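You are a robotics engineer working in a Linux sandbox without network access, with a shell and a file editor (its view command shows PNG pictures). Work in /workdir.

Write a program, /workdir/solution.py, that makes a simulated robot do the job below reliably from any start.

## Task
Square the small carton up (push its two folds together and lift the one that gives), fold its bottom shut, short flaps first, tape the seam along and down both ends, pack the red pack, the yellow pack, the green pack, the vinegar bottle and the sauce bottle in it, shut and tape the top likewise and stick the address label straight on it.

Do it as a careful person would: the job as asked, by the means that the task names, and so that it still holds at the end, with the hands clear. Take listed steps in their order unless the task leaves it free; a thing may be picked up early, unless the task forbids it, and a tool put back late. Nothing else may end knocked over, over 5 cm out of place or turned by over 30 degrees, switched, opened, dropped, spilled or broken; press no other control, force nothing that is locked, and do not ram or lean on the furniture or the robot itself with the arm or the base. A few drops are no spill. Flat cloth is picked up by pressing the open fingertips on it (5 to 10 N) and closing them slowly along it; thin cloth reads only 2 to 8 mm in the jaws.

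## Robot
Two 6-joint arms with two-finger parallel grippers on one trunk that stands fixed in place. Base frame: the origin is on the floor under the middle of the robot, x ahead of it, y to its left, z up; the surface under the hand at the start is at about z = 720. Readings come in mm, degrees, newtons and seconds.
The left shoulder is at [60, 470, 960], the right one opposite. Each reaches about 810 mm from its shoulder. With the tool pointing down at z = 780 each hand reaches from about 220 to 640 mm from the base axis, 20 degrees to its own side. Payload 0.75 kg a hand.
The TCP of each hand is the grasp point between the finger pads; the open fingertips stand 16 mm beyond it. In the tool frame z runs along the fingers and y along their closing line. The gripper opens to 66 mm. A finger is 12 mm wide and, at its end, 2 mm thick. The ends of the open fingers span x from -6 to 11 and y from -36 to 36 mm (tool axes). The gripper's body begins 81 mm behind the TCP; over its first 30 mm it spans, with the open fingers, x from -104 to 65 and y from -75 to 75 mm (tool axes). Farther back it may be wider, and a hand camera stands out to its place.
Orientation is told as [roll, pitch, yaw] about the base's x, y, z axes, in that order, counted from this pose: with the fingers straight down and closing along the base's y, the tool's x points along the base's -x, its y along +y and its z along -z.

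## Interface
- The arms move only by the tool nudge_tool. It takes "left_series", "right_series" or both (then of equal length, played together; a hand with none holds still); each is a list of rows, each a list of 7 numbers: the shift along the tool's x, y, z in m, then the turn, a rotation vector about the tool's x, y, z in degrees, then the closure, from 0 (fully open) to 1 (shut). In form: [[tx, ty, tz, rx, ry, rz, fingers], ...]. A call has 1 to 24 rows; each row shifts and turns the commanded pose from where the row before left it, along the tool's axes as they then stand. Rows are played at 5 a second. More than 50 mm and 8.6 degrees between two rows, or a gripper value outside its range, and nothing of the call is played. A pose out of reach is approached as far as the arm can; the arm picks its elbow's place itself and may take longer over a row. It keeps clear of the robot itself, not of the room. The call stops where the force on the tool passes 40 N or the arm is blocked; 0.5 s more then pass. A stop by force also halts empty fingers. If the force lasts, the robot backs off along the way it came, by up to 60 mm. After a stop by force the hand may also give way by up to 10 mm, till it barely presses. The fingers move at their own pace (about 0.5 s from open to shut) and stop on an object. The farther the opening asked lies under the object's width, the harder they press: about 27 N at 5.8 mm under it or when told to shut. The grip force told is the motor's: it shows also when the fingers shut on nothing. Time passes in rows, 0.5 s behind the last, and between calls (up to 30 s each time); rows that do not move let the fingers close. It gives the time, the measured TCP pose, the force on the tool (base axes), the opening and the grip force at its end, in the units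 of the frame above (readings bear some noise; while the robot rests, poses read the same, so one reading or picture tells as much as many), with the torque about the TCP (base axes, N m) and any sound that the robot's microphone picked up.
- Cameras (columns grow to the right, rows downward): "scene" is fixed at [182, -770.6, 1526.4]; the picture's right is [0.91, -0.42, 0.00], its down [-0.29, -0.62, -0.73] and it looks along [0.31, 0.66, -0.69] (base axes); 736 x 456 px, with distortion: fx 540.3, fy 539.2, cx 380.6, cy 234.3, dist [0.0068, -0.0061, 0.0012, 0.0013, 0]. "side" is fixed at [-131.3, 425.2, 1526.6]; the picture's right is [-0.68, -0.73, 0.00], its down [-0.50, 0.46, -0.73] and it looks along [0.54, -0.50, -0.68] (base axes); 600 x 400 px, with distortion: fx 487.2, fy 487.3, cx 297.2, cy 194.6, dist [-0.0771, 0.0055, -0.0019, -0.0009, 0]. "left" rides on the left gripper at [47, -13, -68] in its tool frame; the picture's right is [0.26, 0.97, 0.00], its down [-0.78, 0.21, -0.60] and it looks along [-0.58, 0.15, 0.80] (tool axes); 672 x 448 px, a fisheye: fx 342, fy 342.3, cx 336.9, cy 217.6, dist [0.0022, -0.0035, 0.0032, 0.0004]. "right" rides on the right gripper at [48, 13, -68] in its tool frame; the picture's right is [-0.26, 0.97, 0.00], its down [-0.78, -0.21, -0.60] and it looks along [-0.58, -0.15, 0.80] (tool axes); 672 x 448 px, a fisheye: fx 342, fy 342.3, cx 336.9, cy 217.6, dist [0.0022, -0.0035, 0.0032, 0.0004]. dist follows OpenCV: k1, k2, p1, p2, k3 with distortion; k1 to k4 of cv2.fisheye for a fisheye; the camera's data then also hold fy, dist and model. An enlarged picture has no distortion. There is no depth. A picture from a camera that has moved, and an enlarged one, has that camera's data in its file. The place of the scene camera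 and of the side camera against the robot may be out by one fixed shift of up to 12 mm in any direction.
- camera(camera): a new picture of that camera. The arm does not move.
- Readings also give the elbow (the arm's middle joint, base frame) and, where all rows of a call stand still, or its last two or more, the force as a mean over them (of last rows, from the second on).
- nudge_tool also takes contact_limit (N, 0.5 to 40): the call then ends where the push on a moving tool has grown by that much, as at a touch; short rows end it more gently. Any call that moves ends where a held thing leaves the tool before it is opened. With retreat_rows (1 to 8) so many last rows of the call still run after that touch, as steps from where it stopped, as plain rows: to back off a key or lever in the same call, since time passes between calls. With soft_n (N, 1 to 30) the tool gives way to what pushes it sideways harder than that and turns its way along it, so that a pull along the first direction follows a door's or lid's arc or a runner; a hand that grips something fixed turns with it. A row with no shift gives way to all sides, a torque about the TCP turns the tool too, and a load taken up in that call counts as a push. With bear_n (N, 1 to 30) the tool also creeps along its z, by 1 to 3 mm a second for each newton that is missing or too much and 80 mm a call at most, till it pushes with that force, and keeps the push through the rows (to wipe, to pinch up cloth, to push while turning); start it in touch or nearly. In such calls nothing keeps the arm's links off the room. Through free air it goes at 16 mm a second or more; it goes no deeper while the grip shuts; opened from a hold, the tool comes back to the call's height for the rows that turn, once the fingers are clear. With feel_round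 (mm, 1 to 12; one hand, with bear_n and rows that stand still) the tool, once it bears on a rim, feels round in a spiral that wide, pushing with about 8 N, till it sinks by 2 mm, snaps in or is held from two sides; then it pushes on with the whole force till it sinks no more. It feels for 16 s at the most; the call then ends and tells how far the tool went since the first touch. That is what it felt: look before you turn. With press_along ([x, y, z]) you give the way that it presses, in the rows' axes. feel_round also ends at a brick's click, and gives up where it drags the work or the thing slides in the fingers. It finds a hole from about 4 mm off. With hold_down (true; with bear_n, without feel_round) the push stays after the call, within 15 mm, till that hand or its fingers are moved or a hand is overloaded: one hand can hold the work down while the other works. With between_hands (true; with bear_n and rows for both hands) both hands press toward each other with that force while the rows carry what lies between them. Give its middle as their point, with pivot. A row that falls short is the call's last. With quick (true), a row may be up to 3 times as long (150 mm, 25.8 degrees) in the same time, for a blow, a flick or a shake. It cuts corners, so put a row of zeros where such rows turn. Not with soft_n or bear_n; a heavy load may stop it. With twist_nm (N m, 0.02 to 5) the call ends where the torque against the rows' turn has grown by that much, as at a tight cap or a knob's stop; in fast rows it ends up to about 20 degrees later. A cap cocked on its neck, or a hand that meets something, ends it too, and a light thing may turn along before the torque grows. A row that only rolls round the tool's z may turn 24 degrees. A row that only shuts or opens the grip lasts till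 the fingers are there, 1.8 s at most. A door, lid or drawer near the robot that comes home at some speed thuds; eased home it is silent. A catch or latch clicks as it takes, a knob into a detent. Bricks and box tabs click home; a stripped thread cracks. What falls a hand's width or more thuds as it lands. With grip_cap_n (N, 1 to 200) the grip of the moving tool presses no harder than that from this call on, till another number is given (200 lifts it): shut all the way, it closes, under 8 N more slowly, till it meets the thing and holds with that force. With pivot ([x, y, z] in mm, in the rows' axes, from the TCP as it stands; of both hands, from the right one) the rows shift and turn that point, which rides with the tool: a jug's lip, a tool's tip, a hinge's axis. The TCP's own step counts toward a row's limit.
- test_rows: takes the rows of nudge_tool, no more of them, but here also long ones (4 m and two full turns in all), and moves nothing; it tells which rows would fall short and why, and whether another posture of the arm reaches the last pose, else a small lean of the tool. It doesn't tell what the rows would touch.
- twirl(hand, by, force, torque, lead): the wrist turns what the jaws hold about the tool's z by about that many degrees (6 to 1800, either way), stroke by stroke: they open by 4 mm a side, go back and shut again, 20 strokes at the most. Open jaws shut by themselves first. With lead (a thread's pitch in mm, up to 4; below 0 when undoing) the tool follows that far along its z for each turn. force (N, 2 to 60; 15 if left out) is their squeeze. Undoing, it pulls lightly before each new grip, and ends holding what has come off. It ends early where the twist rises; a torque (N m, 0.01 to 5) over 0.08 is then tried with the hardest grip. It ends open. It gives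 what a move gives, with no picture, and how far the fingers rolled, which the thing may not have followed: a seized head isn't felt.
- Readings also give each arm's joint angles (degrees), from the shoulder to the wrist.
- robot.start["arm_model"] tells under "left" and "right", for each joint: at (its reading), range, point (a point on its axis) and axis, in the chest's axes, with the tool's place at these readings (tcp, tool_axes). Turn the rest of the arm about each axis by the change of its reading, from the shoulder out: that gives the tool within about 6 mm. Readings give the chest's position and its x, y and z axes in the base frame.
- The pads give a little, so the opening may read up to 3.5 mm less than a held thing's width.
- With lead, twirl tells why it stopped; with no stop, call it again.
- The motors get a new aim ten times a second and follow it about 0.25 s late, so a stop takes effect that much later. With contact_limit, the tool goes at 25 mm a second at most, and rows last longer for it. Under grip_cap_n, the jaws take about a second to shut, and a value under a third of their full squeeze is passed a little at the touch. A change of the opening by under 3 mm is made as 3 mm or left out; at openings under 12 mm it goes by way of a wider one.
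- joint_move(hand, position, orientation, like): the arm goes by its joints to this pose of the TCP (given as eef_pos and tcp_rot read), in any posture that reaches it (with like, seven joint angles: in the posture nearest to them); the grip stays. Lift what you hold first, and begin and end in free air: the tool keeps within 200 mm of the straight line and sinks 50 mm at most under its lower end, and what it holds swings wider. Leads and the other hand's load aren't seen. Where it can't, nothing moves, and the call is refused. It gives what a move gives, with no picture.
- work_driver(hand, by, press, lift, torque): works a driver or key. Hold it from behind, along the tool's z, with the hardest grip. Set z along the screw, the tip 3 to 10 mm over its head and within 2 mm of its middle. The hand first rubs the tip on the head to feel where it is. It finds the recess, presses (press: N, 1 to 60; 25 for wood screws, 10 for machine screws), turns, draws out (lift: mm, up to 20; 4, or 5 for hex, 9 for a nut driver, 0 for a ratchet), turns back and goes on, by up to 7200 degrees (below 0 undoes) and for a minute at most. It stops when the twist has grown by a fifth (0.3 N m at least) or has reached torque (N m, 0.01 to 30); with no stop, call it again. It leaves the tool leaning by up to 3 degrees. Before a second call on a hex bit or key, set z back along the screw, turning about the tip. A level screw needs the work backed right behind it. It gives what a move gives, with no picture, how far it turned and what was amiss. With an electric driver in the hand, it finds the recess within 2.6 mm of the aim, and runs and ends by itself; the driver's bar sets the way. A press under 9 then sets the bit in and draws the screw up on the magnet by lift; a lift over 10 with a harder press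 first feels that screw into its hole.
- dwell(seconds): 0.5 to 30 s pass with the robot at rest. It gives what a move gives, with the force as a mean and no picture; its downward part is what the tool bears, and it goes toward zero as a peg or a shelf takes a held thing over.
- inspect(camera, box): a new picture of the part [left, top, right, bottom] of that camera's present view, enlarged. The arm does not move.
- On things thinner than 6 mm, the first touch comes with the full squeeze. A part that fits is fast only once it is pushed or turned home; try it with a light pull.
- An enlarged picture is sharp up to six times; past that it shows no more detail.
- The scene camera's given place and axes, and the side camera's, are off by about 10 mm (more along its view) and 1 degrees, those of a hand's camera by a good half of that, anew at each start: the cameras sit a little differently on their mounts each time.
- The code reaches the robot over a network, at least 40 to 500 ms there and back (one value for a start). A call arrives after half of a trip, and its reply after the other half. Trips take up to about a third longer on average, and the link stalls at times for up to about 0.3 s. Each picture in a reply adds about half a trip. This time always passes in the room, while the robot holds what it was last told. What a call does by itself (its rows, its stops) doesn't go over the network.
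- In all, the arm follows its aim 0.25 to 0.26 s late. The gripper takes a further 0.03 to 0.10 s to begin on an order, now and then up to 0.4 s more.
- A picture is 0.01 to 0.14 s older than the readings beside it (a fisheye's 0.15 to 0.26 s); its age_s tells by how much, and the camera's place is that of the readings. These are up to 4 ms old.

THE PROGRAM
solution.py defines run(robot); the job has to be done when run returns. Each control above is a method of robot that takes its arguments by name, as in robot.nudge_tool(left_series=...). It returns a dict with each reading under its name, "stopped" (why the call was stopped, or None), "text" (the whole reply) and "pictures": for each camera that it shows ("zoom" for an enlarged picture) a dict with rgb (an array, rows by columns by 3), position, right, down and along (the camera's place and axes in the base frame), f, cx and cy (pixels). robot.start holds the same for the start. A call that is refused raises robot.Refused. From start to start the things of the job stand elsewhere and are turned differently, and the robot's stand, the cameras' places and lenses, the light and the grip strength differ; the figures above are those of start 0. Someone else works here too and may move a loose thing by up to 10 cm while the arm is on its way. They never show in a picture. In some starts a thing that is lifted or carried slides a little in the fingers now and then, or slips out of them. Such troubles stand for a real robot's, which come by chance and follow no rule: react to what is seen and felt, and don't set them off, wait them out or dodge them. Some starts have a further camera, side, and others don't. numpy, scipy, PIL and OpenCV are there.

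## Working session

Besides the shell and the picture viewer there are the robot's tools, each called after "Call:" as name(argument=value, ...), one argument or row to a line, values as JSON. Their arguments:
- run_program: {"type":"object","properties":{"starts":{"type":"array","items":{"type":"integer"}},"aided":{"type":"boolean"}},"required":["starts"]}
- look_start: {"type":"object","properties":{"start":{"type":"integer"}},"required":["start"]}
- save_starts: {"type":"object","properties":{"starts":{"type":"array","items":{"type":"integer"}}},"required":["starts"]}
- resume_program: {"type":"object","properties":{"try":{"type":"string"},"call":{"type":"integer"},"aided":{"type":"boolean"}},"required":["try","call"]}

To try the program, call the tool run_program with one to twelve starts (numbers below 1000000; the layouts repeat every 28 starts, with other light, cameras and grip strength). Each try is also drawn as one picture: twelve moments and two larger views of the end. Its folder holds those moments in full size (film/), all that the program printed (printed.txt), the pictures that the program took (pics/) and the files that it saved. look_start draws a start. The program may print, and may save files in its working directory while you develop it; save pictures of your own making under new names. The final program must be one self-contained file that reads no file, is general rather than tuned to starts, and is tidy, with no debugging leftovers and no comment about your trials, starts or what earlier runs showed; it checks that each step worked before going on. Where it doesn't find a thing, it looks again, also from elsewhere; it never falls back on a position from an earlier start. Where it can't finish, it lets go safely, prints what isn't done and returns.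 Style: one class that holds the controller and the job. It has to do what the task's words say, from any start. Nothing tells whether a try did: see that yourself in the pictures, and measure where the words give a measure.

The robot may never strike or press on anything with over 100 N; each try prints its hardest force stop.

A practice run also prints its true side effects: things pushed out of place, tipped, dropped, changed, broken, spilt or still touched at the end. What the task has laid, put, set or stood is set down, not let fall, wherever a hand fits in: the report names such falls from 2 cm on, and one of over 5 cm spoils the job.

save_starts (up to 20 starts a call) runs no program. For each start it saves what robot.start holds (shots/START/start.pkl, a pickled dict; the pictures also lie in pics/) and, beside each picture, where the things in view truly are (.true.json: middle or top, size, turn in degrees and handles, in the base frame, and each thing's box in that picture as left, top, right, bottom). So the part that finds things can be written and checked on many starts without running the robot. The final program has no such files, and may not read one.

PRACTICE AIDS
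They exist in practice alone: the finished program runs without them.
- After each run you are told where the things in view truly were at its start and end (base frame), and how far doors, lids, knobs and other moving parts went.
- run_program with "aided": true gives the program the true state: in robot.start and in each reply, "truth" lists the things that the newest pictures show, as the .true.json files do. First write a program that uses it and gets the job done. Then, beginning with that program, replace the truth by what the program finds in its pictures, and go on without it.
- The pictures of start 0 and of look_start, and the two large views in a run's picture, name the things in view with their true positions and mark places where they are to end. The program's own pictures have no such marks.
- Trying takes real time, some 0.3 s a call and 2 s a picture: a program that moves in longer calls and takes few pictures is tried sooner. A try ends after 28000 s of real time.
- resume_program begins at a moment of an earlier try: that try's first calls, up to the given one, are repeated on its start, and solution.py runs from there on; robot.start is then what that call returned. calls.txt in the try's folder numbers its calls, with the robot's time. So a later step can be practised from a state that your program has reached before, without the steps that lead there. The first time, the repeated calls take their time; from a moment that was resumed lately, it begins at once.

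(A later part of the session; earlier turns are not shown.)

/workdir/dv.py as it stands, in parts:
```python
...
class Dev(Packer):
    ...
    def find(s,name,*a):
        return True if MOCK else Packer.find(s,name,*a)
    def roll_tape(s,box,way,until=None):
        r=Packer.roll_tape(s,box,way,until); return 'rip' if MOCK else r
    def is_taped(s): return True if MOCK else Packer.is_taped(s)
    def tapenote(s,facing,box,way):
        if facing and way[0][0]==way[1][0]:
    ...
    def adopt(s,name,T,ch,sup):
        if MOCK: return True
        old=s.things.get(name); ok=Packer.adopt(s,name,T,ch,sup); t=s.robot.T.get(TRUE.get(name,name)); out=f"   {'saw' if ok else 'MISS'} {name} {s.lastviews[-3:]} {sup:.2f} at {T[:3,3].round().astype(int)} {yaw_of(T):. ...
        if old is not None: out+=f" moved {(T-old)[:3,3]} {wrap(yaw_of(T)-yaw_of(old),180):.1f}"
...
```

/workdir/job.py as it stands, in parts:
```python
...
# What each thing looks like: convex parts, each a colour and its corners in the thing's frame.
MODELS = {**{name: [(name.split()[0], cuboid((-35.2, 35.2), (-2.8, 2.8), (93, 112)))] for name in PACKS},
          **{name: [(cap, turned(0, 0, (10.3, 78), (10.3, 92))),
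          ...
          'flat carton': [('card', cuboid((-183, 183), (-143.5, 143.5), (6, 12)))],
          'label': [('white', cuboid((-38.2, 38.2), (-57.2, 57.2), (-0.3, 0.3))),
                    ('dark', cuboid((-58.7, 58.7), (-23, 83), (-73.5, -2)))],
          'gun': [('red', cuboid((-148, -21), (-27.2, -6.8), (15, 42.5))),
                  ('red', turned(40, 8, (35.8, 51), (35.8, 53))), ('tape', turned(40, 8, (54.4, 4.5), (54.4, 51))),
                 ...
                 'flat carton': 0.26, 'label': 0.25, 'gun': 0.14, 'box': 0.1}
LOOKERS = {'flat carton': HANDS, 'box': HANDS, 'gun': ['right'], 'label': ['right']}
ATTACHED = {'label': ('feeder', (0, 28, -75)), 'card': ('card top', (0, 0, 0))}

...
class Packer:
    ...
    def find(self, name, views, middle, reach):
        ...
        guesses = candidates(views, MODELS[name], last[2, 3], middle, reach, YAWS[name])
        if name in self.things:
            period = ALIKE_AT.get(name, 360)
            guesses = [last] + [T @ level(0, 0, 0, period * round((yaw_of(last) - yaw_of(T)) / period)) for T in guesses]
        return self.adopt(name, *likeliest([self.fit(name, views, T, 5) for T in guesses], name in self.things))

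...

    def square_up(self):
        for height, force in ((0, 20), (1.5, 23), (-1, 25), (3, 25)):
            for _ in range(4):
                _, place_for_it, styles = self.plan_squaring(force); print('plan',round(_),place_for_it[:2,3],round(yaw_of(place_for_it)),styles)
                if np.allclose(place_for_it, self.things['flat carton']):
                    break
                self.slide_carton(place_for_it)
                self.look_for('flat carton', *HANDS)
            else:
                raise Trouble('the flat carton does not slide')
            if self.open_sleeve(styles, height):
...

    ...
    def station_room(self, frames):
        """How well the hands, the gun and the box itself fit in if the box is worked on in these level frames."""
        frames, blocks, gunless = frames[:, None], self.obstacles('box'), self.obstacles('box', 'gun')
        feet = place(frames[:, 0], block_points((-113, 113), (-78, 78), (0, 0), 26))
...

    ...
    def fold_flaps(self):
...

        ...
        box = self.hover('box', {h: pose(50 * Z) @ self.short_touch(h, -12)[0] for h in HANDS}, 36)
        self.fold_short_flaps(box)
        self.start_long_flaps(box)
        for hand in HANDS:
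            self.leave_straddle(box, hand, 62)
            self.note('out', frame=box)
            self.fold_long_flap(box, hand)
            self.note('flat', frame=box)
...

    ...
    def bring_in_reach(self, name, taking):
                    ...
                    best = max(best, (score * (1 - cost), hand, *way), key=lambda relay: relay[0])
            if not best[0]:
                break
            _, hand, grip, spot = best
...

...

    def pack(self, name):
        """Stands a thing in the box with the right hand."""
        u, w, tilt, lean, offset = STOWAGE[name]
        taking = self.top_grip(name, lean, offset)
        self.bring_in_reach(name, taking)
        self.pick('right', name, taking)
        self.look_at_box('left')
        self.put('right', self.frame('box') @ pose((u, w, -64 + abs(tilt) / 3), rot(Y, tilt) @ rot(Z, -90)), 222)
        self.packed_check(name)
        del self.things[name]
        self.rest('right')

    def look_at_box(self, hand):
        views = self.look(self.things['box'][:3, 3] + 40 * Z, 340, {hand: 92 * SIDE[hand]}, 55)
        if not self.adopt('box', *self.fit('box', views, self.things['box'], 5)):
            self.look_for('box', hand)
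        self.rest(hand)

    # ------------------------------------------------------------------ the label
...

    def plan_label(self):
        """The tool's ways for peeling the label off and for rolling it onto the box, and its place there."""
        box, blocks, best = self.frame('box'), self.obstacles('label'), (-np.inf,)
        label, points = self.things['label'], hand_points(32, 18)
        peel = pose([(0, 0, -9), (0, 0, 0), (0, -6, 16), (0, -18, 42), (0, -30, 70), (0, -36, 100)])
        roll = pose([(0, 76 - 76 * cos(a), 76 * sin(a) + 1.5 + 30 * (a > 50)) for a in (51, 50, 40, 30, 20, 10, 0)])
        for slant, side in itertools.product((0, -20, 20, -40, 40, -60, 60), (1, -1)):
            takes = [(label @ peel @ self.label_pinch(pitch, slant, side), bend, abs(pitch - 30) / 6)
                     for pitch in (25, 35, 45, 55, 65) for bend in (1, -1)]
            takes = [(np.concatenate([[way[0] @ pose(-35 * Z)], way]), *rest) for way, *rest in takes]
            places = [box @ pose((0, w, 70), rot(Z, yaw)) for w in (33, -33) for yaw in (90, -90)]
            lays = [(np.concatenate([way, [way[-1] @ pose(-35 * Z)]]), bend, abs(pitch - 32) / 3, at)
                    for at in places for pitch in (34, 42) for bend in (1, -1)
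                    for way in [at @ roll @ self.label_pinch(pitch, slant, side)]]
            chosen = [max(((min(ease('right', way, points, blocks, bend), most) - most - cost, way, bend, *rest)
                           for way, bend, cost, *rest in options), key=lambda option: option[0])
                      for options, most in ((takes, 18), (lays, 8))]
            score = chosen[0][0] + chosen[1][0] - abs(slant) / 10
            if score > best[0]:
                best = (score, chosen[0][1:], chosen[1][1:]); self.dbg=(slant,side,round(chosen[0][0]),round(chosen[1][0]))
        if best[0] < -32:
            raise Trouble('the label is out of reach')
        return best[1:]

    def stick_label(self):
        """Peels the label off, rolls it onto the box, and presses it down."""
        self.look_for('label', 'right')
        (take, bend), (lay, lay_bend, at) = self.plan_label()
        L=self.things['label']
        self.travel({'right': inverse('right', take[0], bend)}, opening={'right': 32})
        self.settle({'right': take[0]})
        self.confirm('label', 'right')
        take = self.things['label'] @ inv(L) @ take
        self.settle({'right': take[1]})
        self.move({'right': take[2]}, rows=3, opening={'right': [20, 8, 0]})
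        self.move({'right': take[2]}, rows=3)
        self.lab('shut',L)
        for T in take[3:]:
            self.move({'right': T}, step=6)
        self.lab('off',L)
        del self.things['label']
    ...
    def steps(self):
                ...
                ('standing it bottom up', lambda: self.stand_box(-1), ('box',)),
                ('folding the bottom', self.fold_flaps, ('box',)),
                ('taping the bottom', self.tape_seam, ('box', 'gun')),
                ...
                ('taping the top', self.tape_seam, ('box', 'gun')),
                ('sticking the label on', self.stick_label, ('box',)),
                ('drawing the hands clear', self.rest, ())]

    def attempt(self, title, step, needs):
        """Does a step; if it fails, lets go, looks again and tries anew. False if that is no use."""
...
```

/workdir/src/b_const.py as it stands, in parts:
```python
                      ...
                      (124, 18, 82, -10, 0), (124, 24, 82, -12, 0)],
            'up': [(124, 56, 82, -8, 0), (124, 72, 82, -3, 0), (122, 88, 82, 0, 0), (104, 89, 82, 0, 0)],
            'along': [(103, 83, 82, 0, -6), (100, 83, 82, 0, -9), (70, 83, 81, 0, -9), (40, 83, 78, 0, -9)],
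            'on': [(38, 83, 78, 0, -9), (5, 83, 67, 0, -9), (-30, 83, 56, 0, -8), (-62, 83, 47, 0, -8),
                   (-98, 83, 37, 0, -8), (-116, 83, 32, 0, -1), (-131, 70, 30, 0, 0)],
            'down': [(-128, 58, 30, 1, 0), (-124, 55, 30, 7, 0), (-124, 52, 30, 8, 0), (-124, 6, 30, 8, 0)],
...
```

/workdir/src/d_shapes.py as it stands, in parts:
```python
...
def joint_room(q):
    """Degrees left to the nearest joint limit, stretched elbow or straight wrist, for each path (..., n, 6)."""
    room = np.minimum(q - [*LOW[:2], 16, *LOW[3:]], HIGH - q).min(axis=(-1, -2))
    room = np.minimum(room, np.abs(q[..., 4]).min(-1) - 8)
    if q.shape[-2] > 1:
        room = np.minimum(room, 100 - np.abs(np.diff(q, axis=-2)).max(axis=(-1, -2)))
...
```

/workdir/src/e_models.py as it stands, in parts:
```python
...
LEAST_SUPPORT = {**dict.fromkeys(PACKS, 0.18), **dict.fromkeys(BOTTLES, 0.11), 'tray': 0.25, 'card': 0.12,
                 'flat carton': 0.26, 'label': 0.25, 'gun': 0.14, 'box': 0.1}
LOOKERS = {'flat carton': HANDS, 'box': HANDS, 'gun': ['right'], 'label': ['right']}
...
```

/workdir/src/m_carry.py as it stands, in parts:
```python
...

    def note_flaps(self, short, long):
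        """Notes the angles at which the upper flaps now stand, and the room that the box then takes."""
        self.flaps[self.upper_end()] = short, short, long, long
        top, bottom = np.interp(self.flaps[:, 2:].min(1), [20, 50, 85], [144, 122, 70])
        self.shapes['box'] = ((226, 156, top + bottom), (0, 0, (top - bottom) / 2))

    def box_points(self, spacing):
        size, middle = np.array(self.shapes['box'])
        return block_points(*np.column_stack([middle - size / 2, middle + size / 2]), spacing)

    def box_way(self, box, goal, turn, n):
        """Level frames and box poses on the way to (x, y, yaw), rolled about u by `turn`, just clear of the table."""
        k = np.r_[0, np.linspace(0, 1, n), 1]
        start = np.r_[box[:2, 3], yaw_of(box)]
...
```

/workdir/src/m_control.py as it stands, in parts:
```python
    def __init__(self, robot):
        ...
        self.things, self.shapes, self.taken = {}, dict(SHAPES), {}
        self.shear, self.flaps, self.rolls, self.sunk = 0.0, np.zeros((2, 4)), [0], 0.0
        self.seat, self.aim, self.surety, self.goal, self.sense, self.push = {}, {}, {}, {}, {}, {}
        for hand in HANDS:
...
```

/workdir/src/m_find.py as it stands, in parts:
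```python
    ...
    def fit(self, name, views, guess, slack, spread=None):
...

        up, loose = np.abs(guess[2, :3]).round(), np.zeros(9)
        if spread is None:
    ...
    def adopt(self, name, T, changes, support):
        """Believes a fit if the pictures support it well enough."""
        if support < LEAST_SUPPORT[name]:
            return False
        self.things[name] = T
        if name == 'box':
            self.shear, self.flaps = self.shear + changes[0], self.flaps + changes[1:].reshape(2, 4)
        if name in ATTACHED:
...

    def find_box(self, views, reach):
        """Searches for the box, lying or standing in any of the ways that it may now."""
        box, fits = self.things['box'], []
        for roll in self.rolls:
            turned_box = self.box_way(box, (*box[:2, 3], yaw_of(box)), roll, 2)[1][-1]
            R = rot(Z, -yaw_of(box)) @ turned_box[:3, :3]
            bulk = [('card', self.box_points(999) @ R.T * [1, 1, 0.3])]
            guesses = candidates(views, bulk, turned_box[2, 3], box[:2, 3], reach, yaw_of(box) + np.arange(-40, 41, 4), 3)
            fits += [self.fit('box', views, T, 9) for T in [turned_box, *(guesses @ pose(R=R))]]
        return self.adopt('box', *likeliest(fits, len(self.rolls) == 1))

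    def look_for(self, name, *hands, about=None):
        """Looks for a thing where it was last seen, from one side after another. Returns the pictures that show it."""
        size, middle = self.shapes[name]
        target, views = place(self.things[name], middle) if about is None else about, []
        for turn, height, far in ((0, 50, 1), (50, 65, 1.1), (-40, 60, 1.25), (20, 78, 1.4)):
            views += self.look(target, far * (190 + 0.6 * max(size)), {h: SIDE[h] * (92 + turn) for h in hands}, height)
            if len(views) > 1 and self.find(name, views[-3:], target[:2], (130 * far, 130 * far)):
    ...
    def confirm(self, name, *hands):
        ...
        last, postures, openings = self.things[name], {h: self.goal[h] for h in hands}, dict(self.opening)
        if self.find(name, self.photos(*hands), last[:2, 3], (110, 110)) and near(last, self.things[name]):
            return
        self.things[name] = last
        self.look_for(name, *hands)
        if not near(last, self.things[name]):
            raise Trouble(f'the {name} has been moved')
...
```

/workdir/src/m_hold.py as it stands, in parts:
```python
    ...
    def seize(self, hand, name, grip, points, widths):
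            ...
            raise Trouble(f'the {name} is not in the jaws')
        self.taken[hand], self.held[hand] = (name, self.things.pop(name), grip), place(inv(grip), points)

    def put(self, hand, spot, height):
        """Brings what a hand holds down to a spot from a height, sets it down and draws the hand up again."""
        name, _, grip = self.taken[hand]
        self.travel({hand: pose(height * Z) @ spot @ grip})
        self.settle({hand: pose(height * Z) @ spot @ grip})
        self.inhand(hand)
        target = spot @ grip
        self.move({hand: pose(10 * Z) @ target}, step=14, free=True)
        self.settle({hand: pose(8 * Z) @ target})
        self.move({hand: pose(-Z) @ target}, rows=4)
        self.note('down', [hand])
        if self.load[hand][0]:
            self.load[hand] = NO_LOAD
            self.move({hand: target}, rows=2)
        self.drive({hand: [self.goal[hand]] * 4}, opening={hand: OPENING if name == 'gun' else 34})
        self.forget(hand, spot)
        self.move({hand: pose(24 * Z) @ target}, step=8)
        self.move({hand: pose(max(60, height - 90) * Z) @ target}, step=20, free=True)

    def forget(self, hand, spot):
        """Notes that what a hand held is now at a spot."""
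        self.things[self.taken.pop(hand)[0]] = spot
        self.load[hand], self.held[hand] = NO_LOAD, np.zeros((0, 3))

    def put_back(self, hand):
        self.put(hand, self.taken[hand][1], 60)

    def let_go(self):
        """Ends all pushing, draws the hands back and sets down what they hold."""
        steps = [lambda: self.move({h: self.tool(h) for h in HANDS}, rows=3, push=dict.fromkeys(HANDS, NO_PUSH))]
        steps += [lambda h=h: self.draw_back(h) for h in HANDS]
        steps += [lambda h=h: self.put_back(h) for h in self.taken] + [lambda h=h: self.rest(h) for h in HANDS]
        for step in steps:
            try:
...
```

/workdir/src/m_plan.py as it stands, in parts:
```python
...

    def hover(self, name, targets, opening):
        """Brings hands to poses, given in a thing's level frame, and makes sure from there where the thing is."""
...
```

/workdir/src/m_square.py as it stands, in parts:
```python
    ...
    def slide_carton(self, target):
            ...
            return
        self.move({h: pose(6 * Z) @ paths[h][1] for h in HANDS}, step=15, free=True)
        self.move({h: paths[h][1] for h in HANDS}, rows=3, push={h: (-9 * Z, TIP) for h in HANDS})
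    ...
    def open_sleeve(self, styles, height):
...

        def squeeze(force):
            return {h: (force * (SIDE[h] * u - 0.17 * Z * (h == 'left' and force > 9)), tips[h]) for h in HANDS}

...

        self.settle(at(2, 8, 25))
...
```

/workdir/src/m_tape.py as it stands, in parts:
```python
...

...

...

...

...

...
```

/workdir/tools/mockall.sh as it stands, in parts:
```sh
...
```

```bash
cd /workdir; cp -r src /tmp/src_102; python3 - <<'E'
import sys,re; sys.path.insert(0,'tools')
from sub import sub,cut
# ---- reach margin
sub('src/d_shapes.py','''    room = np.minimum(q - [*LOW[:2], 16, *LOW[3:]], HIGH - q).min(axis=(-1, -2))
    room = np.minimum(room, np.abs(q[..., 4]).min(-1) - 8)
''','''    reach = (UPPER_ARM + FOREARM) * (1 - cos(np.maximum(q[..., 2] - atan(ELBOW_OFFSET, UPPER_ARM), 0) / 2))
    room = np.minimum(q - LOW, HIGH - q).min(-1)
    room = np.min([room, np.abs(q[..., 4]) - 8, reach - 3], axis=0).min(-1)
''')
sub('src/d_shapes.py','"""Degrees left to the nearest joint limit, stretched elbow or straight wrist, for each path (..., n, 6)."""',
 '"""Degrees left to a joint limit or a straight wrist, or mm to full stretch, for each path (..., n, 6)."""')
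# ---- touch down
sub('src/m_plan.py','''    def hover(self''','''    def touch_down(self, *hands):
        """Lowers hands in short steps till they, or what they hold, rest on something within 36 mm."""
        self.shift(dict.fromkeys(hands, -6 * Z), rows=2)
        free = {h: np.clip((self.tool(h) - self.wanted(h))[2, 3], -2, 1) + self.load[h][0] / 2 for h in hands}
        for _ in range(10):
            self.shift(dict.fromkeys(hands, -3 * Z))
            self.note('touch', hands)  # dev
            hands = [h for h in hands if (self.tool(h) - self.wanted(h))[2, 3] < free[h] + 2.6]
            if not hands:
                return
        raise Trouble('there is nothing to rest on')

    def hover(self''')
# ---- put
cut('src/m_hold.py','    def put(self','    def forget','''    def put(self, hand, spot, height):
        """Brings what a hand holds down to a spot from a height, sets it down and draws the hand up again."""
        name, _, grip, _ = self.taken[hand]
        target = spot @ grip
        self.travel({hand: pose(height * Z) @ target})
        self.settle({hand: pose(height * Z) @ target})
        self.inhand(hand)  # dev
        self.move({hand: pose(22 * Z) @ target}, step=14, free=True)
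        if gap(self.tool(hand), self.wanted(hand))[0] > 9:
            raise Trouble(f'something is in the way of the {name}')
        self.settle({hand: pose(18 * Z) @ target})
        self.touch_down(hand)
        if self.has_lost(hand):
            raise Trouble(f'the {name} has slipped from the jaws')
        target[2, 3] = self.tool(hand)[2, 3] - 1
        self.load[hand] = NO_LOAD
        self.move({hand: target}, rows=2)
        self.note(('down', round(target[2, 3] - (spot @ grip)[2, 3])), [hand])  # dev
        self.drive({hand: [self.goal[hand]] * 4}, opening={hand: OPENING if name == 'gun' else 34})
        self.forget(hand, spot)
        self.move({hand: pose(24 * Z) @ target}, step=8)
        self.move({hand: pose(max(60, height - 90) * Z) @ target}, step=20, free=True)

    def has_lost(self, hand):
        """Whether what a hand held is gone. It is then taken to lie under the hand."""
        name, home, grip, least = self.taken[hand]
        if self.reply[hand + '_width'] >= least:
            return False
        T = self.tool(hand) @ inv(grip)
        self.forget(hand, level(*T[:2, 3], TABLE, yaw_of(home if name == 'gun' else T)))
        return True

''')
sub('src/m_hold.py',"(name, self.things.pop(name), grip), place","(name, self.things.pop(name), grip, widths[0]), place")
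sub('src/m_hold.py','''        self.put(hand, self.taken[hand][1], 60)''','''        if not self.has_lost(hand):
            self.put(hand, self.taken[hand][1], 60)''')
sub('src/m_tape.py','''        name, home, grip = self.taken['right']''','''        name, home, grip, least = self.taken['right']''')
sub('src/m_tape.py',"(name, home, inv(T) @ self.tool('right'))","(name, home, inv(T) @ self.tool('right'), least)")
# ---- squaring
cut('src/m_square.py',"        self.move({h: pose(6 * Z) @ paths[h][1]","        drag =",'''        self.move({h: pose(16 * Z) @ paths[h][1] for h in HANDS}, step=15, free=True)
        self.touch_down(*HANDS)
        paths = {h: pose((self.tool(h) - path[1])[2, 3] * Z) @ path for h, path in paths.items()}
        self.move({h: paths[h][1] for h in HANDS}, rows=3, push={h: (-9 * Z, TIP) for h in HANDS})
''')
cut('src/m_square.py',"        self.settle(at(2, 8, 25))","        self.move(at(8), rows=4)\n",'''        def off_height(angle):
            return (self.tool('right') - at(angle)['right'])[2, 3]

        self.settle(at(2, 8, 25))
        self.settle({**at(2, 8, 15, ['left']), **at(2, 8, 7, ['right'])})
        self.touch_down(*HANDS)
        level_of, trim = {'left': tip('left')[2] - 1, 'right': tip('right')[2] + height}, -0.5
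        flat = flat @ pose((tip('left')[0] + 185, 0, 0))
        self.move({**at(2, hands=['left']), **at(2, 18, 5, ['right'])}, rows=2, push={'left': (-3 * Z, tips['left'])})
        self.settle(at(2, 18, trim, ['right']), tolerance=0.7)
        for out, force in ((14, 0), (10, 0), (6, 0), (2, 0), (0, 1.5), (0, 4), (0, 10)):
            self.move({**at(2, hands=['left']), **at(2, out, trim, ['right'])}, rows=2, push=squeeze(force))
            trim -= np.clip(0.7 * off_height(2), -1.2, 1.2) * (force < 3)
            self.note(('in', out, force, round(off_height(2), 1), round(trim, 1)))  # dev
        level_of['right'] += trim
''')
sub('src/m_square.py',"(force * (SIDE[h] * u - 0.17 * Z * (h == 'left' and force > 9)), tips[h])","(force * SIDE[h] * u - down * Z * (h == 'left'), tips[h])")
sub('src/m_square.py',"def squeeze(force):","def squeeze(force, down=3.5):")
sub('src/m_square.py',"""            self.move(at(angle), rows=5, step=8, push=squeeze(force))""","""            self.move(at(angle), rows=5, step=8, push=squeeze(force, 0))""")
cut('src/m_square.py',"        self.move(at(88, 0, -6, ['right'])","        self.move(at(88, 25, 20","""        sunk = -10
        for force in (5, 10):
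            self.move(at(88, 0, sunk, ['right']), rows=3, push={'right': (-2 * u - force * Z, tips['right'])})
            sunk = np.clip(off_height(88), -22, 0)
            self.note(('pressed', round(sunk)))  # dev
""")
sub('src/m_square.py',"""        self.follow(at(np.linspace(92, 137, 14), 0, -2, ['right']), push={'right': (-u - 3 * Z, tips['right'])})
""","""        self.follow(at(np.linspace(92, 137, 14), 0, np.linspace(sunk, -2, 14), ['right']),
                    push={'right': (-u - 3 * Z, tips['right'])})
""")
sub('src/m_square.py',"""        self.things['box'] = flat @""","""        self.things['box'] = flat @""")
sub('src/m_square.py',"((0, 20), (1.5, 23), (-1, 25), (3, 25))","((0, 20), (-1, 23), (0.7, 25), (-1.5, 25))")
sub('src/m_square.py',"""self.plan_squaring(force); print('plan',round(_),place_for_it[:2,3],round(yaw_of(place_for_it)),styles)""","""self.plan_squaring(force)
                print('plan',round(_),place_for_it[:2,3],round(yaw_of(place_for_it)),styles)  # dev""")
# ---- box fit
cut('src/m_carry.py',"    def note_flaps","    def box_points",'''    def note_flaps(self, short, long):
        """Notes the angles at which the upper flaps now stand. Folded flaps hold the box square."""
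        flaps = self.flaps.copy()
        flaps[self.upper_end()] = short, short, long, long
        self.note_form(0, flaps)

    def note_form(self, shear, flaps):
        """Notes how far the box is out of square, the angles of all its flaps, and the room that it then takes."""
        self.shear, self.flaps = shear, flaps
        top, bottom = np.interp(flaps[:, 2:].min(1), [20, 50, 85], [144, 122, 70])
        self.shapes['box'] = ((226, 156, top + bottom), (0, 0, (top - bottom) / 2))

''')
sub('src/m_find.py',"self.shear, self.flaps = self.shear + changes[0], self.flaps + changes[1:].reshape(2, 4)","self.note_form(self.shear + changes[0], self.flaps + changes[1:].reshape(2, 4))")
sub('src/m_find.py','''        if support < LEAST_SUPPORT[name]:
            return False
        self.things[name] = T
''','''        expected = name == 'box' and near(self.things[name], T)
        if support < LEAST_SUPPORT[name] * (0.55 if expected else 1):
            return False
        self.things[name], self.support = T, support
''')
sub('src/e_models.py',"'box': 0.1}","'box': 0.18}")
cut('src/m_find.py',"    def find_box","    def look_for",'''    def find_box(self, views, reach):
        """Searches for the box in any of the ways that it may now lie or stand, and its upper flaps may be folded."""
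        box, shear, flaps, fits = self.things['box'], self.shear, self.flaps, []
        for roll, fold in itertools.product(self.rolls, [None, *self.folds]):
            if fold:
                self.note_flaps(*fold)
            turned_box = self.box_way(box, (*box[:2, 3], yaw_of(box)), roll, 2)[1][-1]
            R = rot(Z, -yaw_of(box)) @ turned_box[:3, :3]
            bulk = [('card', self.box_points(999) @ R.T * [1, 1, 0.3])]
            guesses = candidates(views, bulk, turned_box[2, 3], box[:2, 3], reach, yaw_of(box) + np.arange(-40, 41, 4), 3)
            for guess in (turned_box, *(guesses @ pose(R=R))):
                T, changes, support = self.fit('box', views, guess, 9)
                fits.append((T, changes + np.r_[self.shear - shear, (self.flaps - flaps).ravel()], support))
            self.note_form(shear, flaps)
        return self.adopt('box', *likeliest(fits, len(self.rolls) == 1))

''')
sub('src/m_control.py',"""        self.shear, self.flaps, self.rolls, self.sunk = 0.0, np.zeros((2, 4)), [0], 0.0
""","""        self.shear, self.flaps, self.rolls, self.folds, self.support = 0.0, np.zeros((2, 4)), [0], [], 0.0
        self.sunk, self.aside, self.silence, self.firmness = 0.0, 0.0, [0.0], 1.0
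""")
sub('src/m_find.py',"""self.things[name]) and near(last, self.things[name]):
            return""","""XX""") if 0 else 0
sub('src/m_find.py',"""(110, 110)) and near(last, self.things[name]):
            return
""","""(110, 110)) and near(last, self.things[name]):
            if name == 'box' and len(hands) == 1:
                self.things[name] = between(last, self.things[name], 2)[0]
            return
""")
sub('src/m_find.py',"""        up, loose = np.abs(guess""","""        if not views:
            return guess, np.zeros(9), 0.0
        up, loose = np.abs(guess""")
# ---- tape
sub('src/b_const.py',"(122, 88, 82, 0, 0), (104, 89, 82, 0, 0)]","(122, 88, 82, 0, 0), (98, 90, 82, 0, 0)]")
sub('src/b_const.py',"[(103, 83, 82, 0, -6), (100, 83, 82, 0, -9), (70, 83, 81, 0, -9), (40, 83, 78, 0, -9)]","[(97, 83, 82, 0, -7), (94, 83, 82, 0, -11), (67, 83, 81, 0, -11), (40, 83, 78, 0, -11)]")
sub('src/b_const.py',"""[(38, 83, 78, 0, -9), (5, 83, 67, 0, -9), (-30, 83, 56, 0, -8), (-62, 83, 47, 0, -8),
                   (-98, 83, 37, 0, -8),""","""[(38, 83, 78, 0, -11), (5, 83, 67, 0, -11), (-30, 83, 56, 0, -11), (-62, 83, 47, 0, -10),
                   (-98, 83, 37, 0, -9),""")
cut('src/m_tape.py',"    def roll_tape","    def sight_gun",'''    def roll_tape(self, box, way, until=None):
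        """Runs the roller along a part of its way, or till a sound comes. True if it came.

        The left hand takes half of the thrust. Where the roller sinks in farther than planned or drifts
        aside, the way is shifted. Stretches on which no tape is heard to unwind are noted.
        """
        grip = self.taken['right'][2]
        roller, across = pose(place(inv(grip), ROLLER)), box[:3, 1]
        for stop in way:
            force, gun = self.firmness * box[:3, :3] @ [stop[3], 0, stop[4]], box @ self.gun_on_box([stop])[0]
            inward, self.heard = force / max(length(force), 5), ''
            self.sunk *= force.any()
            target = pose(self.sunk * inward + self.aside * across + GUN_GIVE * (force @ gun[:3, 1]) * gun[:3, 1])
            start, target = self.wanted('right') @ roller, target @ gun @ grip @ roller
            far = gap(start, target)[0]
            rows = max(3, int(far / (7 if force.any() else 16)))
            self.follow({'right': between(start, target, rows) @ inv(roller), 'left': [self.wanted('left')] * rows},
                        push={'right': (force, roller[:3, 3]), 'left': (-20 * Z - force * [0.5, 0.5, 0], TIP)})
            miss = (self.tool('right') @ roller - target)[:3, 3]
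            self.sunk = np.clip(self.sunk + 0.7 * (length(force) > 5) * miss @ inward, -12, 12)
            self.aside = np.clip(self.aside - 0.4 * (self.aside + miss @ across), -6, 6)
            self.silence.append(0 if 'rip' in self.heard else self.silence[-1] + far)
            self.gunnote((np.array(stop), round(self.sunk)), box, grip)  # dev
            if until and until in self.heard:
                return True
        return False

''')
cut('src/m_tape.py',"    def start_tape","    def tape_seam",'''    def start_tape(self, box):
        """Presses the roller on the right end, under the seam, till the tape sticks there."""
        self.travel({'right': box @ self.gun_on_box(TAPE_WAY['show'])[0] @ self.taken['right'][2]})
        for _ in range(3):
            self.aside = 0.0
            self.roll_tape(box, TAPE_WAY['show'][1:])
            self.sight_gun()
            if self.roll_tape(box, TAPE_WAY['stick'], until='rip'):
                return
            self.roll_tape(box, TAPE_WAY['stick'][:1])
        raise Trouble('the tape does not stick')

''')
sub('src/m_tape.py','''        first_end = self.roll_tape(box, TAPE_WAY['up'])
        seam = self.roll_tape(box, TAPE_WAY['along'])
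''','''        self.silence = [0.0]
        self.roll_tape(box, TAPE_WAY['up'] + TAPE_WAY['along'])
''')
sub('src/m_tape.py','''        seam += self.roll_tape(box, TAPE_WAY['on'])
        second_end = self.roll_tape(box, TAPE_WAY['down'])
''','''        self.roll_tape(box, TAPE_WAY['on'] + TAPE_WAY['down'])
        unbroken = max(self.silence) < 85
        print('silence', round(max(self.silence)))  # dev
''')
cut('src/m_tape.py',"        unbroken = all(",None,'''        if not (unbroken and self.is_taped()):
            self.firmness = 1.15
            raise Trouble('the tape does not lie along the seam and down both ends')

    def is_taped(self):
        """Looks at the box from both ends, for tape on the seam and on the upper 35 mm of each end."""
        yaw, views = yaw_of(self.things['box']), []
        for turn, far in ((0, 340), (25, 370)):
            views += self.look(self.things['box'][:3, 3] + 30 * Z, far, {'left': yaw + 180 + turn, 'right': yaw - turn}, 42)
            if len(views) < 2 or not self.find_box(views, (40, 40)):
                views += self.look_for('box', *HANDS)
            box, shares = self.frame('box'), []
            for way, normal in ((((-100, 0, 70), (100, 0, 70)), Z), (((-112, 0, 62), (-112, 0, 33)), -X),
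                                (((112, 0, 62), (112, 0, 33)), X)):
                points = place(box, along([way], 4)[0])
                facing = [view for view in views if unit(view['pose'][:3, 3] - points[0]) @ box[:3, :3] @ normal > 0.15]
                match = np.fmax.reduce(likeness(seen_at(facing, points), 'tape')) if facing else np.zeros(0)
                shares.append((np.sum(match > 0.15) + 0.1) / (np.sum(match >= 0) + 0.1))
                self.tapenote(facing, box, way)  # dev
            print('taped', np.array(shares))  # dev
            if min(shares) > 0.7:
                return True
        return False
''')
E
grep -n "self.note(\|print(\|self.dbg\|self.see(\|self.lab(" src/m_*.py | grep -v '# dev' | cut -c1-150
```

```text
src/m_carry.py:57:        self.dbg={'box':round(room)}
src/m_carry.py:67:            self.dbg[hand]=round(scores.max())
src/m_carry.py:75:        print('carry', goal, turn, round(room), grips)
src/m_carry.py:95:        self.note('squeezed')
src/m_carry.py:98:        self.note('lifted')
src/m_carry.py:101:            self.note(i, frame=frames[i + 5])
src/m_carry.py:103:        self.note('down', frame=frames[-1])
src/m_carry.py:167:        print('station',best[1][-1][0],round(best[0]))
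src/m_carry.py:176:            print('room',round(here),round(rooms[0]))
src/m_control.py:170:        print('   leap',hand,self.robot.n,q,self.joints(hand)-q)
src/m_flaps.py:41:        self.note('short', frame=box)
src/m_flaps.py:54:            if roll>70: self.note(('roll',roll), frame=box)
src/m_flaps.py:76:            self.note(('long', round(angle), round(reached), round(extra)), [hand], frame=box)
src/m_flaps.py:97:            self.note('out', frame=box)
src/m_flaps.py:99:            self.note('flat', frame=box)
src/m_flaps.py:104:            self.note(angle, frame=box)
src/m_hold.py:6:        self.note(('gripped', name, self.reply[hand + '_width']), [hand])
src/m_hold.py:62:                print('While letting go:', trouble)
src/m_job.py:40:                print(f'Trouble in {title}: {trouble}')
src/m_job.py:48:        print('Not done: ' + ', '.join(title for title, _, _ in steps) if steps else 'The carton is packed and labelled.')
src/m_label.py:27:                best = (score, chosen[0][1:], chosen[1][1:]); self.dbg=(slant,side,round(chosen[0][0]),round(chosen[1][0]))
src/m_label.py:44:        self.lab('shut',L)
src/m_label.py:47:        self.lab('off',L)
src/m_label.py:54:        self.see('hover',at)
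src/m_label.py:57:            self.see('lay',at)
src/m_label.py:63:        self.see('held',at)
src/m_label.py:65:        self.see('open',at)
src/m_label.py:67:        self.see('out',at)
src/m_label.py:71:        self.see('free',at)
src/m_label.py:79:            self.lab('dab',at)
src/m_label.py:80:        self.see('done',at)
src/m_pack.py:54:            print(name, 'relay', hand, round(_), spot[:2, 3], round(yaw_of(spot)))
src/m_square.py:112:        self.note(8)
src/m_square.py:115:            self.note(angle)
src/m_square.py:121:            self.note(angle)
src/m_square.py:132:        self.note(135)
src/m_tape.py:60:        print('   grip %.2f'%support,place(grip@inv(self.tool('right'))@T,ROLLER)-ROLLER,rotvec((grip@inv(self.tool('right'))@T)[:3,:
```

```bash
cd /workdir; python3 - <<'E'
import sys,re; sys.path.insert(0,'tools')
from sub import sub,cut
# ---- pack
cut('src/m_pack.py','    def pack(self',None,'''    def pack(self, name):
        """Stands a thing in the box with the right hand. The left one's camera makes sure that the box is still there."""
        u, w, tilt, lean, offset = STOWAGE[name]
        taking = self.top_grip(name, lean, offset)
        stowed = pose((u, w, -64 + abs(tilt) / 3), rot(Y, tilt) @ rot(Z, -90))
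        self.bring_to_station()
        self.bring_in_reach(name, taking)
        self.pick('right', name, taking)
        self.travel({'right': pose(222 * Z) @ self.frame('box') @ stowed @ taking})
        lookout = self.viewpoint('left', self.things['box'][:3, 3] + 40 * Z, 350, 92, 50)
        if lookout is not None and self.route({'left': lookout}, self.obstacles()):
            self.travel({'left': lookout})
        self.confirm('box', 'left')
        self.put('right', self.frame('box') @ stowed, 222)
        self.packed_check(name)  # dev
        del self.things[name]
        self.rest()
''')
sub('src/m_pack.py','''        for _ in range(3):
            if self.grip_room('right', name, self.things[name], taking)[0].max() > 4:
                return
''','''        for relays_left in (3, 2, 1, 0):
            if self.grip_room('right', name, self.things[name], taking)[0].max() > 4:
                return
''')
sub('src/m_pack.py',"            if not best[0]:\n","            if not (best[0] and relays_left):\n")
# ---- label
cut('src/m_label.py','    def plan_label',None,'''    def plan_label(self):
        """The room for peeling the label off and rolling it onto the box, and how to do both.

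        The first way is given in the label's frame, with the opening at which the lower finger passes
        under its end; the second in the box's, with the label's place.
        """
        box, label, blocks, best = self.frame('box'), self.things['label'], self.obstacles('label'), (-np.inf,)
        peel = pose([(0, 0, -9), (0, 0, 0), (0, -6, 16), (0, -18, 42), (0, -30, 70), (0, -36, 100)])
        roll = pose([(0, 76 - 76 * cos(a), 76 * sin(a) + 1.5 + 30 * (a > 50)) for a in (51, 50, 40, 30, 20, 10, 0)])
        places = [pose((0, w, 70), rot(Z, yaw)) for w in (33, -33) for yaw in (90, -90)]
        for slant, side in itertools.product((0, -20, 20, -40, 40, -60, 60), (1, -1)):
            takes, lays = [], []
            for pitch, bend in itertools.product((25, 34, 43), (1, -1)):
                way, opening = peel @ self.label_pinch(pitch, slant, side), 76 * sin(pitch) - 18 * cos(pitch) + 16
                way = np.concatenate([[way[0] @ pose(-35 * Z)], way])
                room = ease('right', label @ way, hand_points(opening, 18), blocks, bend)
                takes.append((min(room, 18) - abs(pitch - 30) / 6, room, (way, bend, opening)))
            for at, pitch, bend in itertools.product(places, (34, 42), (1, -1)):
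                way = at @ roll @ self.label_pinch(pitch, slant, side)
                way = np.concatenate([way, [way[-1] @ pose(-35 * Z)]])
                room = ease('right', box @ way, hand_points(32, 18), blocks, bend) + 6
                lays.append((min(room, 14) - abs(pitch - 32) / 3, room, (way, bend, at)))
            take, lay = (max(options, key=lambda option: option[0]) for options in (takes, lays))
            room = min(take[1], lay[1])
            score = take[0] + lay[0] - abs(slant) / 10 + 3 * min(room - 4, 0)
            if score > best[0]:
                best = (score, room, take[2], lay[2])
                self.dbg=(slant,side,round(float(take[1])),round(float(lay[1])),round(take[2][2]))  # dev
        return best[1:]

    def make_room_for_label(self):
        """Shifts the box to where it neither bars the way to the label nor is out of the way itself."""
        box, rooms = self.things['box'], []
        places = np.r_[box[:2, 3], yaw_of(box)] + [(x, y, 0) for y in (45, 90, -45) for x in (0, -35, 35)]
        for x, y, yaw in places:
            self.things['box'] = level(x, y, box[2, 3], yaw)
            rooms.append(min(self.plan_label()[0], 12))
        self.things['box'], order = box, np.argsort(np.negative(rooms), kind='stable')
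        self.shift_box(0, places[order], np.array(rooms)[order])

    def peel_label(self, way, bend, opening):
        """Pinches the label's free end and lifts it off its feeder."""
        self.travel({'right': inverse('right', self.things['label'] @ way[0], bend)}, opening={'right': opening})
        self.settle({'right': self.things['label'] @ way[0]})
        self.confirm('label', 'right')
        way = self.things['label'] @ way
        self.settle({'right': way[1]})
        self.move({'right': way[2]}, rows=3, opening={'right': [opening - 12, 8, 0]})
        self.move({'right': way[2]}, rows=3)
        self.lab('shut',self.things['label'])  # dev
        for T in way[3:]:
            self.move({'right': T}, step=6)
        self.lab('off',self.things['label'])  # dev

    def lay_label(self, way, bend, at):
        """Rolls the label onto the box. The left hand holds it down while the right one lets go."""
        box = self.frame('box')
        self.held['right'] = block_points((-60, 60), (-25, 25), (20, 115), 40)
        self.travel({'right': inverse('right', box @ way[0], bend)})
        self.held['right'] = np.zeros((0, 3))
        self.settle({'right': box @ way[0]})
        self.settle({'right': box @ way[1]})
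        self.see('hover',box@at)  # dev
        for T in way[2:-1]:
            self.move({'right': box @ T}, rows=3)
        u, w, _ = place(at, (0, 12, 0))
        hold = box @ pose(w * Y) @ self.hold_touch(90, u)
        self.come_down({'left': pose(8 * Z) @ hold}, 30, 40)
        self.move({'left': hold}, rows=4, push={'left': (-8 * Z, TIP)})
        self.see('held',box@at)  # dev
        self.drive({'right': [self.goal['right']] * 3}, opening={'right': 12})
        self.move({'right': box @ way[-1]}, step=5)
        self.see('out',box@at)  # dev
        self.draw_back('right')
        self.shift({'left': 30 * Z}, step=8, push={'left': NO_PUSH})
        self.rest('left')
        self.see('free',box@at)  # dev

    def press_label(self, w):
        """Dabs the label down from its middle to both ends."""
        dabs = [self.frame('box') @ touching((u, w, 70), axes(-Z + Y * tan(10), x=-X), TIP)
                for u in (0, -19, -38, -50, 19, 38, 50)]
        self.come_down({'right': pose(25 * Z) @ dabs[0]}, 30, 50)
        for T in dabs:
            self.move({'right': pose(25 * Z) @ T}, free=True)
            self.move({'right': T}, rows=4)
            self.move({'right': T}, rows=3, push={'right': (-10 * Z, TIP)})
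            self.move({'right': pose(25 * Z) @ T}, rows=3, push={'right': NO_PUSH})

    def stick_label(self):
        """Sticks the label along the box's top and makes sure that it lies there, straight."""
        self.look_for('label', 'right')
        if self.plan_label()[0] < 4:
            self.make_room_for_label()
        room, take, lay = self.plan_label()
        print('label', self.dbg)  # dev
        if room < -2:
            raise Trouble('the label is out of reach')
        self.peel_label(*take)
        self.lay_label(*lay)
        self.press_label(lay[2][1, 3])
        at, views = self.frame('box') @ lay[2], []
        self.see('done',at)  # dev
        for hand in ('right', 'left'):
            views += self.look(at[:3, 3], 270, {hand: 92 * SIDE[hand]}, 70)
            T, _, support = self.fit('stuck label', views, at, 9)
            print('stuck %.2f'%support,(inv(at)@T)[:3,3],round(yaw_of(inv(at)@T),1))  # dev
            if support > 0.25 and gap(T, at)[1] < 8:
                return
        raise Trouble('the label is not seen straight on the box')
''')
sub('src/e_models.py',"""          'label': [('white', cuboid((-38.2, 38.2), (-57.2, 57.2), (-0.3, 0.3))),
                    ('dark', cuboid((-58.7, 58.7), (-23, 83), (-73.5, -2)))],
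""","""          'stuck label': LABEL, 'label': LABEL + [('dark', cuboid((-58.7, 58.7), (-23, 83), (-73.5, -2)))],
""")
sub('src/e_models.py',"MODELS = {","LABEL = [('white', cuboid((-38.2, 38.2), (-57.2, 57.2), (-0.3, 0.3)))]\nMODELS = {")
# ---- flaps retry
sub('src/m_flaps.py',"""        self.fold_short_flaps(box)
        self.start_long_flaps(box)
        for hand in HANDS:
            self.leave_straddle(box, hand, 62)
            self.note('out', frame=box)
""","""        folded = self.flaps[self.upper_end(), 2:].max()
        if folded < 20:
            self.fold_short_flaps(box)
        if folded < 42:
            self.start_long_flaps(box)
        for hand in HANDS:
            if folded < 42:
                self.leave_straddle(box, hand, 62)
            self.note('out', frame=box)
""")
# ---- job
sub('src/m_job.py',"self.fold_flaps, ('box',)","self.fold_flaps, ('flaps',)",0)
sub('src/m_job.py',"('box', 'gun')","('flaps', 'gun')",0)
sub('src/m_job.py',"self.stick_label, ('box',)","self.stick_label, ('box',)")
sub('src/m_job.py',"""                    if name in self.things:
                        self.look_for(name, *LOOKERS.get(name, ['left']))
""","""                    self.look_again(name)
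""")
sub('src/m_job.py',"""    def attempt(""",'''    def look_again(self, name):
        """Looks for a thing anew; for the box's upper flaps, at all the angles at which they may have been left."""
        self.folds = [(0, 0), (55, 0), (87, 29), (87, 52), (90, 90)] if name == 'flaps' else []
        name = 'box' if self.folds else name
        if name in self.things:
            self.look_for(name, *(HANDS if name in ('flat carton', 'box') else
                                  ['left' if self.things[name][1, 3] > 0 else 'right']))
            self.rest()
        self.folds = []

    def attempt(''')
sub('src/e_models.py',"LOOKERS = {'flat carton': HANDS, 'box': HANDS, 'gun': ['right'], 'label': ['right']}\n","")
sub('src/m_square.py',"""    def square_up(self):
""",'''    def square_up(self):
        if 'flat carton' in self.things:
            self.open_flat_carton()
        self.look_for('box', *HANDS)
        if self.support < 0.2 or abs(self.shear) > 20:
            raise Trouble('the carton has sprung back')

    def open_flat_carton(self):
        """Draws the flat carton to where both hands reach its folds, and opens it, if need be with a changed touch."""
''')
sub('src/m_square.py',"""                self.look_for('box', *HANDS)
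                return
""","""                return
""")
# dev marks
import glob
for f in glob.glob('/workdir/src/m_*.py'):
    L=open(f).read().split('\n')
    for i,l in enumerate(L):
        if '# dev' in l: continue
        if re.search(r"self\.note\(|self\.dbg|print\('carry|print\('station|print\('room|print\('   |print\(name, 'relay",l): L[i]=l+'  # dev'
    open(f,'w').write('\n'.join(L))
s=open('build.py').read()
s+='''open('/workdir/final.py','w').write(''.join(l for l in open('/workdir/job.py') if not l.rstrip().endswith('# dev')))\n'''
open('build.py','w').write(s)
sub('dv.py',"r=Packer.roll_tape(s,box,way,until); return 'rip' if MOCK else r","r=Packer.roll_tape(s,box,way,until)\n        if MOCK: s.silence=[0]\n        return MOCK or r")
sub('dv.py',"    def is_taped(s)","    def touch_down(s,*h):\n        if not MOCK: return Packer.touch_down(s,*h)\n        s.shift(dict.fromkeys(h,-18*Z))\n    def has_lost(s,h): return False if MOCK else Packer.has_lost(s,h)\n    def is_taped(s)")
sub('dv.py',"        if MOCK: return True\n        old=","        if MOCK: return True\n        old=")
sub('dv.py',"        return True if MOCK else Packer.find(s,name,*a)","        if MOCK: s.support=1\n        return True if MOCK else Packer.find(s,name,*a)")
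E
python3 build.py; python3 -m py_compile final.py job.py; nproc; time tools/mockall.sh 9 16 23 25 6 8; python3 tools/mocksum.py 9 16 23 25 6 8; grep -h '^label' /tmp/ml/{9,16,23,25,6,8}.txt
```

```text
2
9
16
23
25
6
8
real	0m5.354s
user	0m8.662s
sys	0m0.603s
```

```bash
cd /workdir; tail -8 /tmp/ml/9.txt; cat mock.py | head -50; cat solution.py | head -20
```

```text
room 21 0
   grip 1.00 [-0.  0.  0.] [ 0. -0. -0.]
harder
back
start 9 calls 72 pics 9 t 93
"""Kinematic stand-in for the robot (dev only)."""
import pickle,sys,copy,os
sys.path.insert(0,'/workdir')
from job import *
class Refused(Exception): pass
class Mock:
    Refused=Refused
    def __init__(s,start=0,truth=None):
        s.start=pickle.load(open(f'/workdir/shots/{start}/start.pkl','rb')); s.k=start; s.t=0; s.calls=0; s.pics=0
        sys.path.insert(0,'/workdir/tools'); import layout
        s.truth=list((truth or layout.truth(start)).values()); s.start['truth']=s.truth
        s.aim={h:pose(s.start[h+'_eef_pos'],Rotation.from_euler('xyz',s.start[h+'_tcp_rot'],degrees=True).as_matrix()*[-1,1,-1]) for h in HANDS}; s.w={h:66. for h in HANDS}
    def reply(s):
        r=dict(stopped=None,text='',t=s.t,truth=s.truth); s.calls+=1
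        for h in HANDS:
            q=inverse(h,s.aim[h]); q=q+sag(h,q); T=forward(h,q)
            r.update({h+'_eef_pos':T[:3,3].round(1).tolist(),h+'_tcp_rot':Rotation.from_matrix(T[:3,:3]*[-1,1,-1]).as_euler('xyz',degrees=True).round(1).tolist(),h+'_force':[0,0,0],h+'_moment':[0,0,0],h+'_width':s.w[h],h+'_gripper_force':0,h+'_joint angles':np.insert(q,2,0).round(1).tolist()})
        return r
    def nudge_tool(s,**k):
        n=set()
        for h in HANDS:
            for row in k.get(h+'_series',[]):
                assert length(np.array(row[:3]))<=.05 and length(np.array(row[3:6]))<=8.6 and 0<=row[6]<=1,row
                s.aim[h]=s.aim[h]@pose(np.array(row[:3])*1000,rot(row[3:6])); s.w[h]=66*(1-row[6]); n.add(len(k[h+'_series']))
        assert len(n)==1 and 1<=max(n)<=24,n
        s.t+=.5+.2*max(n); return s.reply()
    def joint_move(s,hand,position,orientation,like):
        s.aim[hand]=pose(position,Rotation.from_euler('xyz',orientation,degrees=True).as_matrix()*[-1,1,-1]); s.t+=2; return s.reply()
    def dwell(s,seconds): s.t+=seconds; return s.reply()
    def camera(s,camera): s.pics+=1; return dict(stopped=None,text='',pictures={camera:copy.deepcopy(s.start['pictures'][camera])},truth=s.truth)
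    def inspect(s,camera,box): s.pics+=1; return dict(stopped=None,text='',pictures={'zoom':copy.deepcopy(s.start['pictures'][camera])},truth=s.truth)
if __name__=='__main__':
    os.environ['MOCK']='1'
    import runpy; os.makedirs('/tmp/mock',exist_ok=True); os.chdir('/tmp/mock'); os.environ['MOCK']='1'
    for a in sys.argv[1:] or ['0']:
        os.makedirs('/tmp/mock/'+a,exist_ok=True); os.chdir('/tmp/mock/'+a); m=Mock(int(a)); runpy.run_path('/workdir/solution.py')['run'](m); sys.stdout=sys.__stdout__; print('start',a,'calls',m.calls,'pics',m.pics,'t',round(m.t))
import sys; sys.path.insert(0,'/workdir')
from dv import *
@guard
def run(robot):
    p=Dev(robot,'/workdir/runs/102_start17/s4.pkl')
    p.bring_to_station(); p.take_gun(); box=p.shut_flaps(); p.start_tape(box)
    p.roll_tape(box, TAPE_WAY['up']); p.roll_tape(box, TAPE_WAY['along'])
    p.shift({'left': 8 * Z}, rows=4, push={'left': NO_PUSH})
    p.shift({'left': 30 * Z}, opening={'left': 16})
    p.travel({'left': pose(35 * Z) @ box @ p.side_hold()})
    p.move({'left': box @ p.side_hold()}, rows=5)
    p.move({'left': box @ p.side_hold()}, rows=3, push={'left': (-20 * Z, TIP)})
    p.roll_tape(box, TAPE_WAY['on'][:3])
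    def shot():
        for c in ('scene','left'): p.robot.camera(camera=c)
        zoomat(p,'scene',place(box,(-20,0,90)),90)
    shot()
    print('harder'); p.roll_tape(box,[(-31,83,56,0,-11),(-36,83,55,0,-11),(-37,83,55,0,-14),(-42,83,54,0,-14)])
    shot()
    print('back'); p.roll_tape(box,[(-40,95,56,0,0),(15,95,70,0,0),(14,83,70,0,-6),(12,83,69,0,-11),(0,83,66,0,-11),(-12,83,62,0,-11),(-24,83,58,0,-11),(-36,83,54,0,-11),(-48,83,51,0,-11),(-60,83,47,0,-11)])
```

```bash
cd /workdir; tools/sol <<'E'
@guard
def run(robot): Dev(robot).go(tries=3)
E
time tools/mockall.sh 9 16 23 25 6 8; python3 tools/mocksum.py 9 16 23 25 6 8; grep -h '^label' /tmp/ml/{9,16,23,25,6,8}.txt
```

```text
9 P28 P28 S[ 340 -100 -41 ] 19 c-90:19 c0:33 S[370 -70 -36 ] 7 c-90:16 c-90:7 l7 r18 Trouble in packing the red pack: something is in the way of the red pack Trouble in packing the red pack: something is in the way of the red pack packing the red pack something is in the way of the red pack
16 P21 P21 S[ 415 -115 -41 ] 7 c-90:22 c0:14 S[ 430 -145 -41 ] 13 c90:14 c90:13 l8 r20 l8 r20 l8 Trouble in packing the green pack: something is in the way of the green pack l8 Trouble in packing the green pack: something is in the way of the green pack l8 packing the green pack something is in the way of the green pack
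23 P17 P17 S[ 370 -100 -41 ] 24 c-90:32 S[ 385 -160 -41 ] 17 c-90:20 c-90:17 l16 Trouble in packing the red pack: something is in the way of the red pack Trouble in packing the red pack: something is in the way of the red pack packing the red pack something is in the way of the red pack
25 P28 S[340 -70 -36 ] 20 c-90:27 c0:20 S[415 -70 -41 ] 4 c90:19 c90:4 l15 Trouble in packing the red pack: something is in the way of the red pack Trouble in packing the red pack: something is in the way of the red pack packing the red pack something is in the way of the red pack
6 P22 P22 S[ 370 -100 -41 ] 22 c-90:29 S[ 385 -160 -41 ] 16 c-90:16 c-90:24 l16 Trouble in packing the red pack: something is in the way of the red pack Trouble in packing the red pack: something is in the way of the red pack packing the red pack something is in the way of the red pack
8 P3 P3 S[ 340 -145 -45 ] 18 c-90:14 S[ 340 -175 -45 ] 6 c-90:7 c-90:6 l21 l21 l21 l25 Trouble in packing the vinegar bottle: something is in the way of the vinegar bottle While letting go: something is in the way of the vinegar bottle Traceback (most recent call last): KeyError: 'vinegar bottle'
real	1m18.434s
user	2m8.288s
sys	0m3.169s
```

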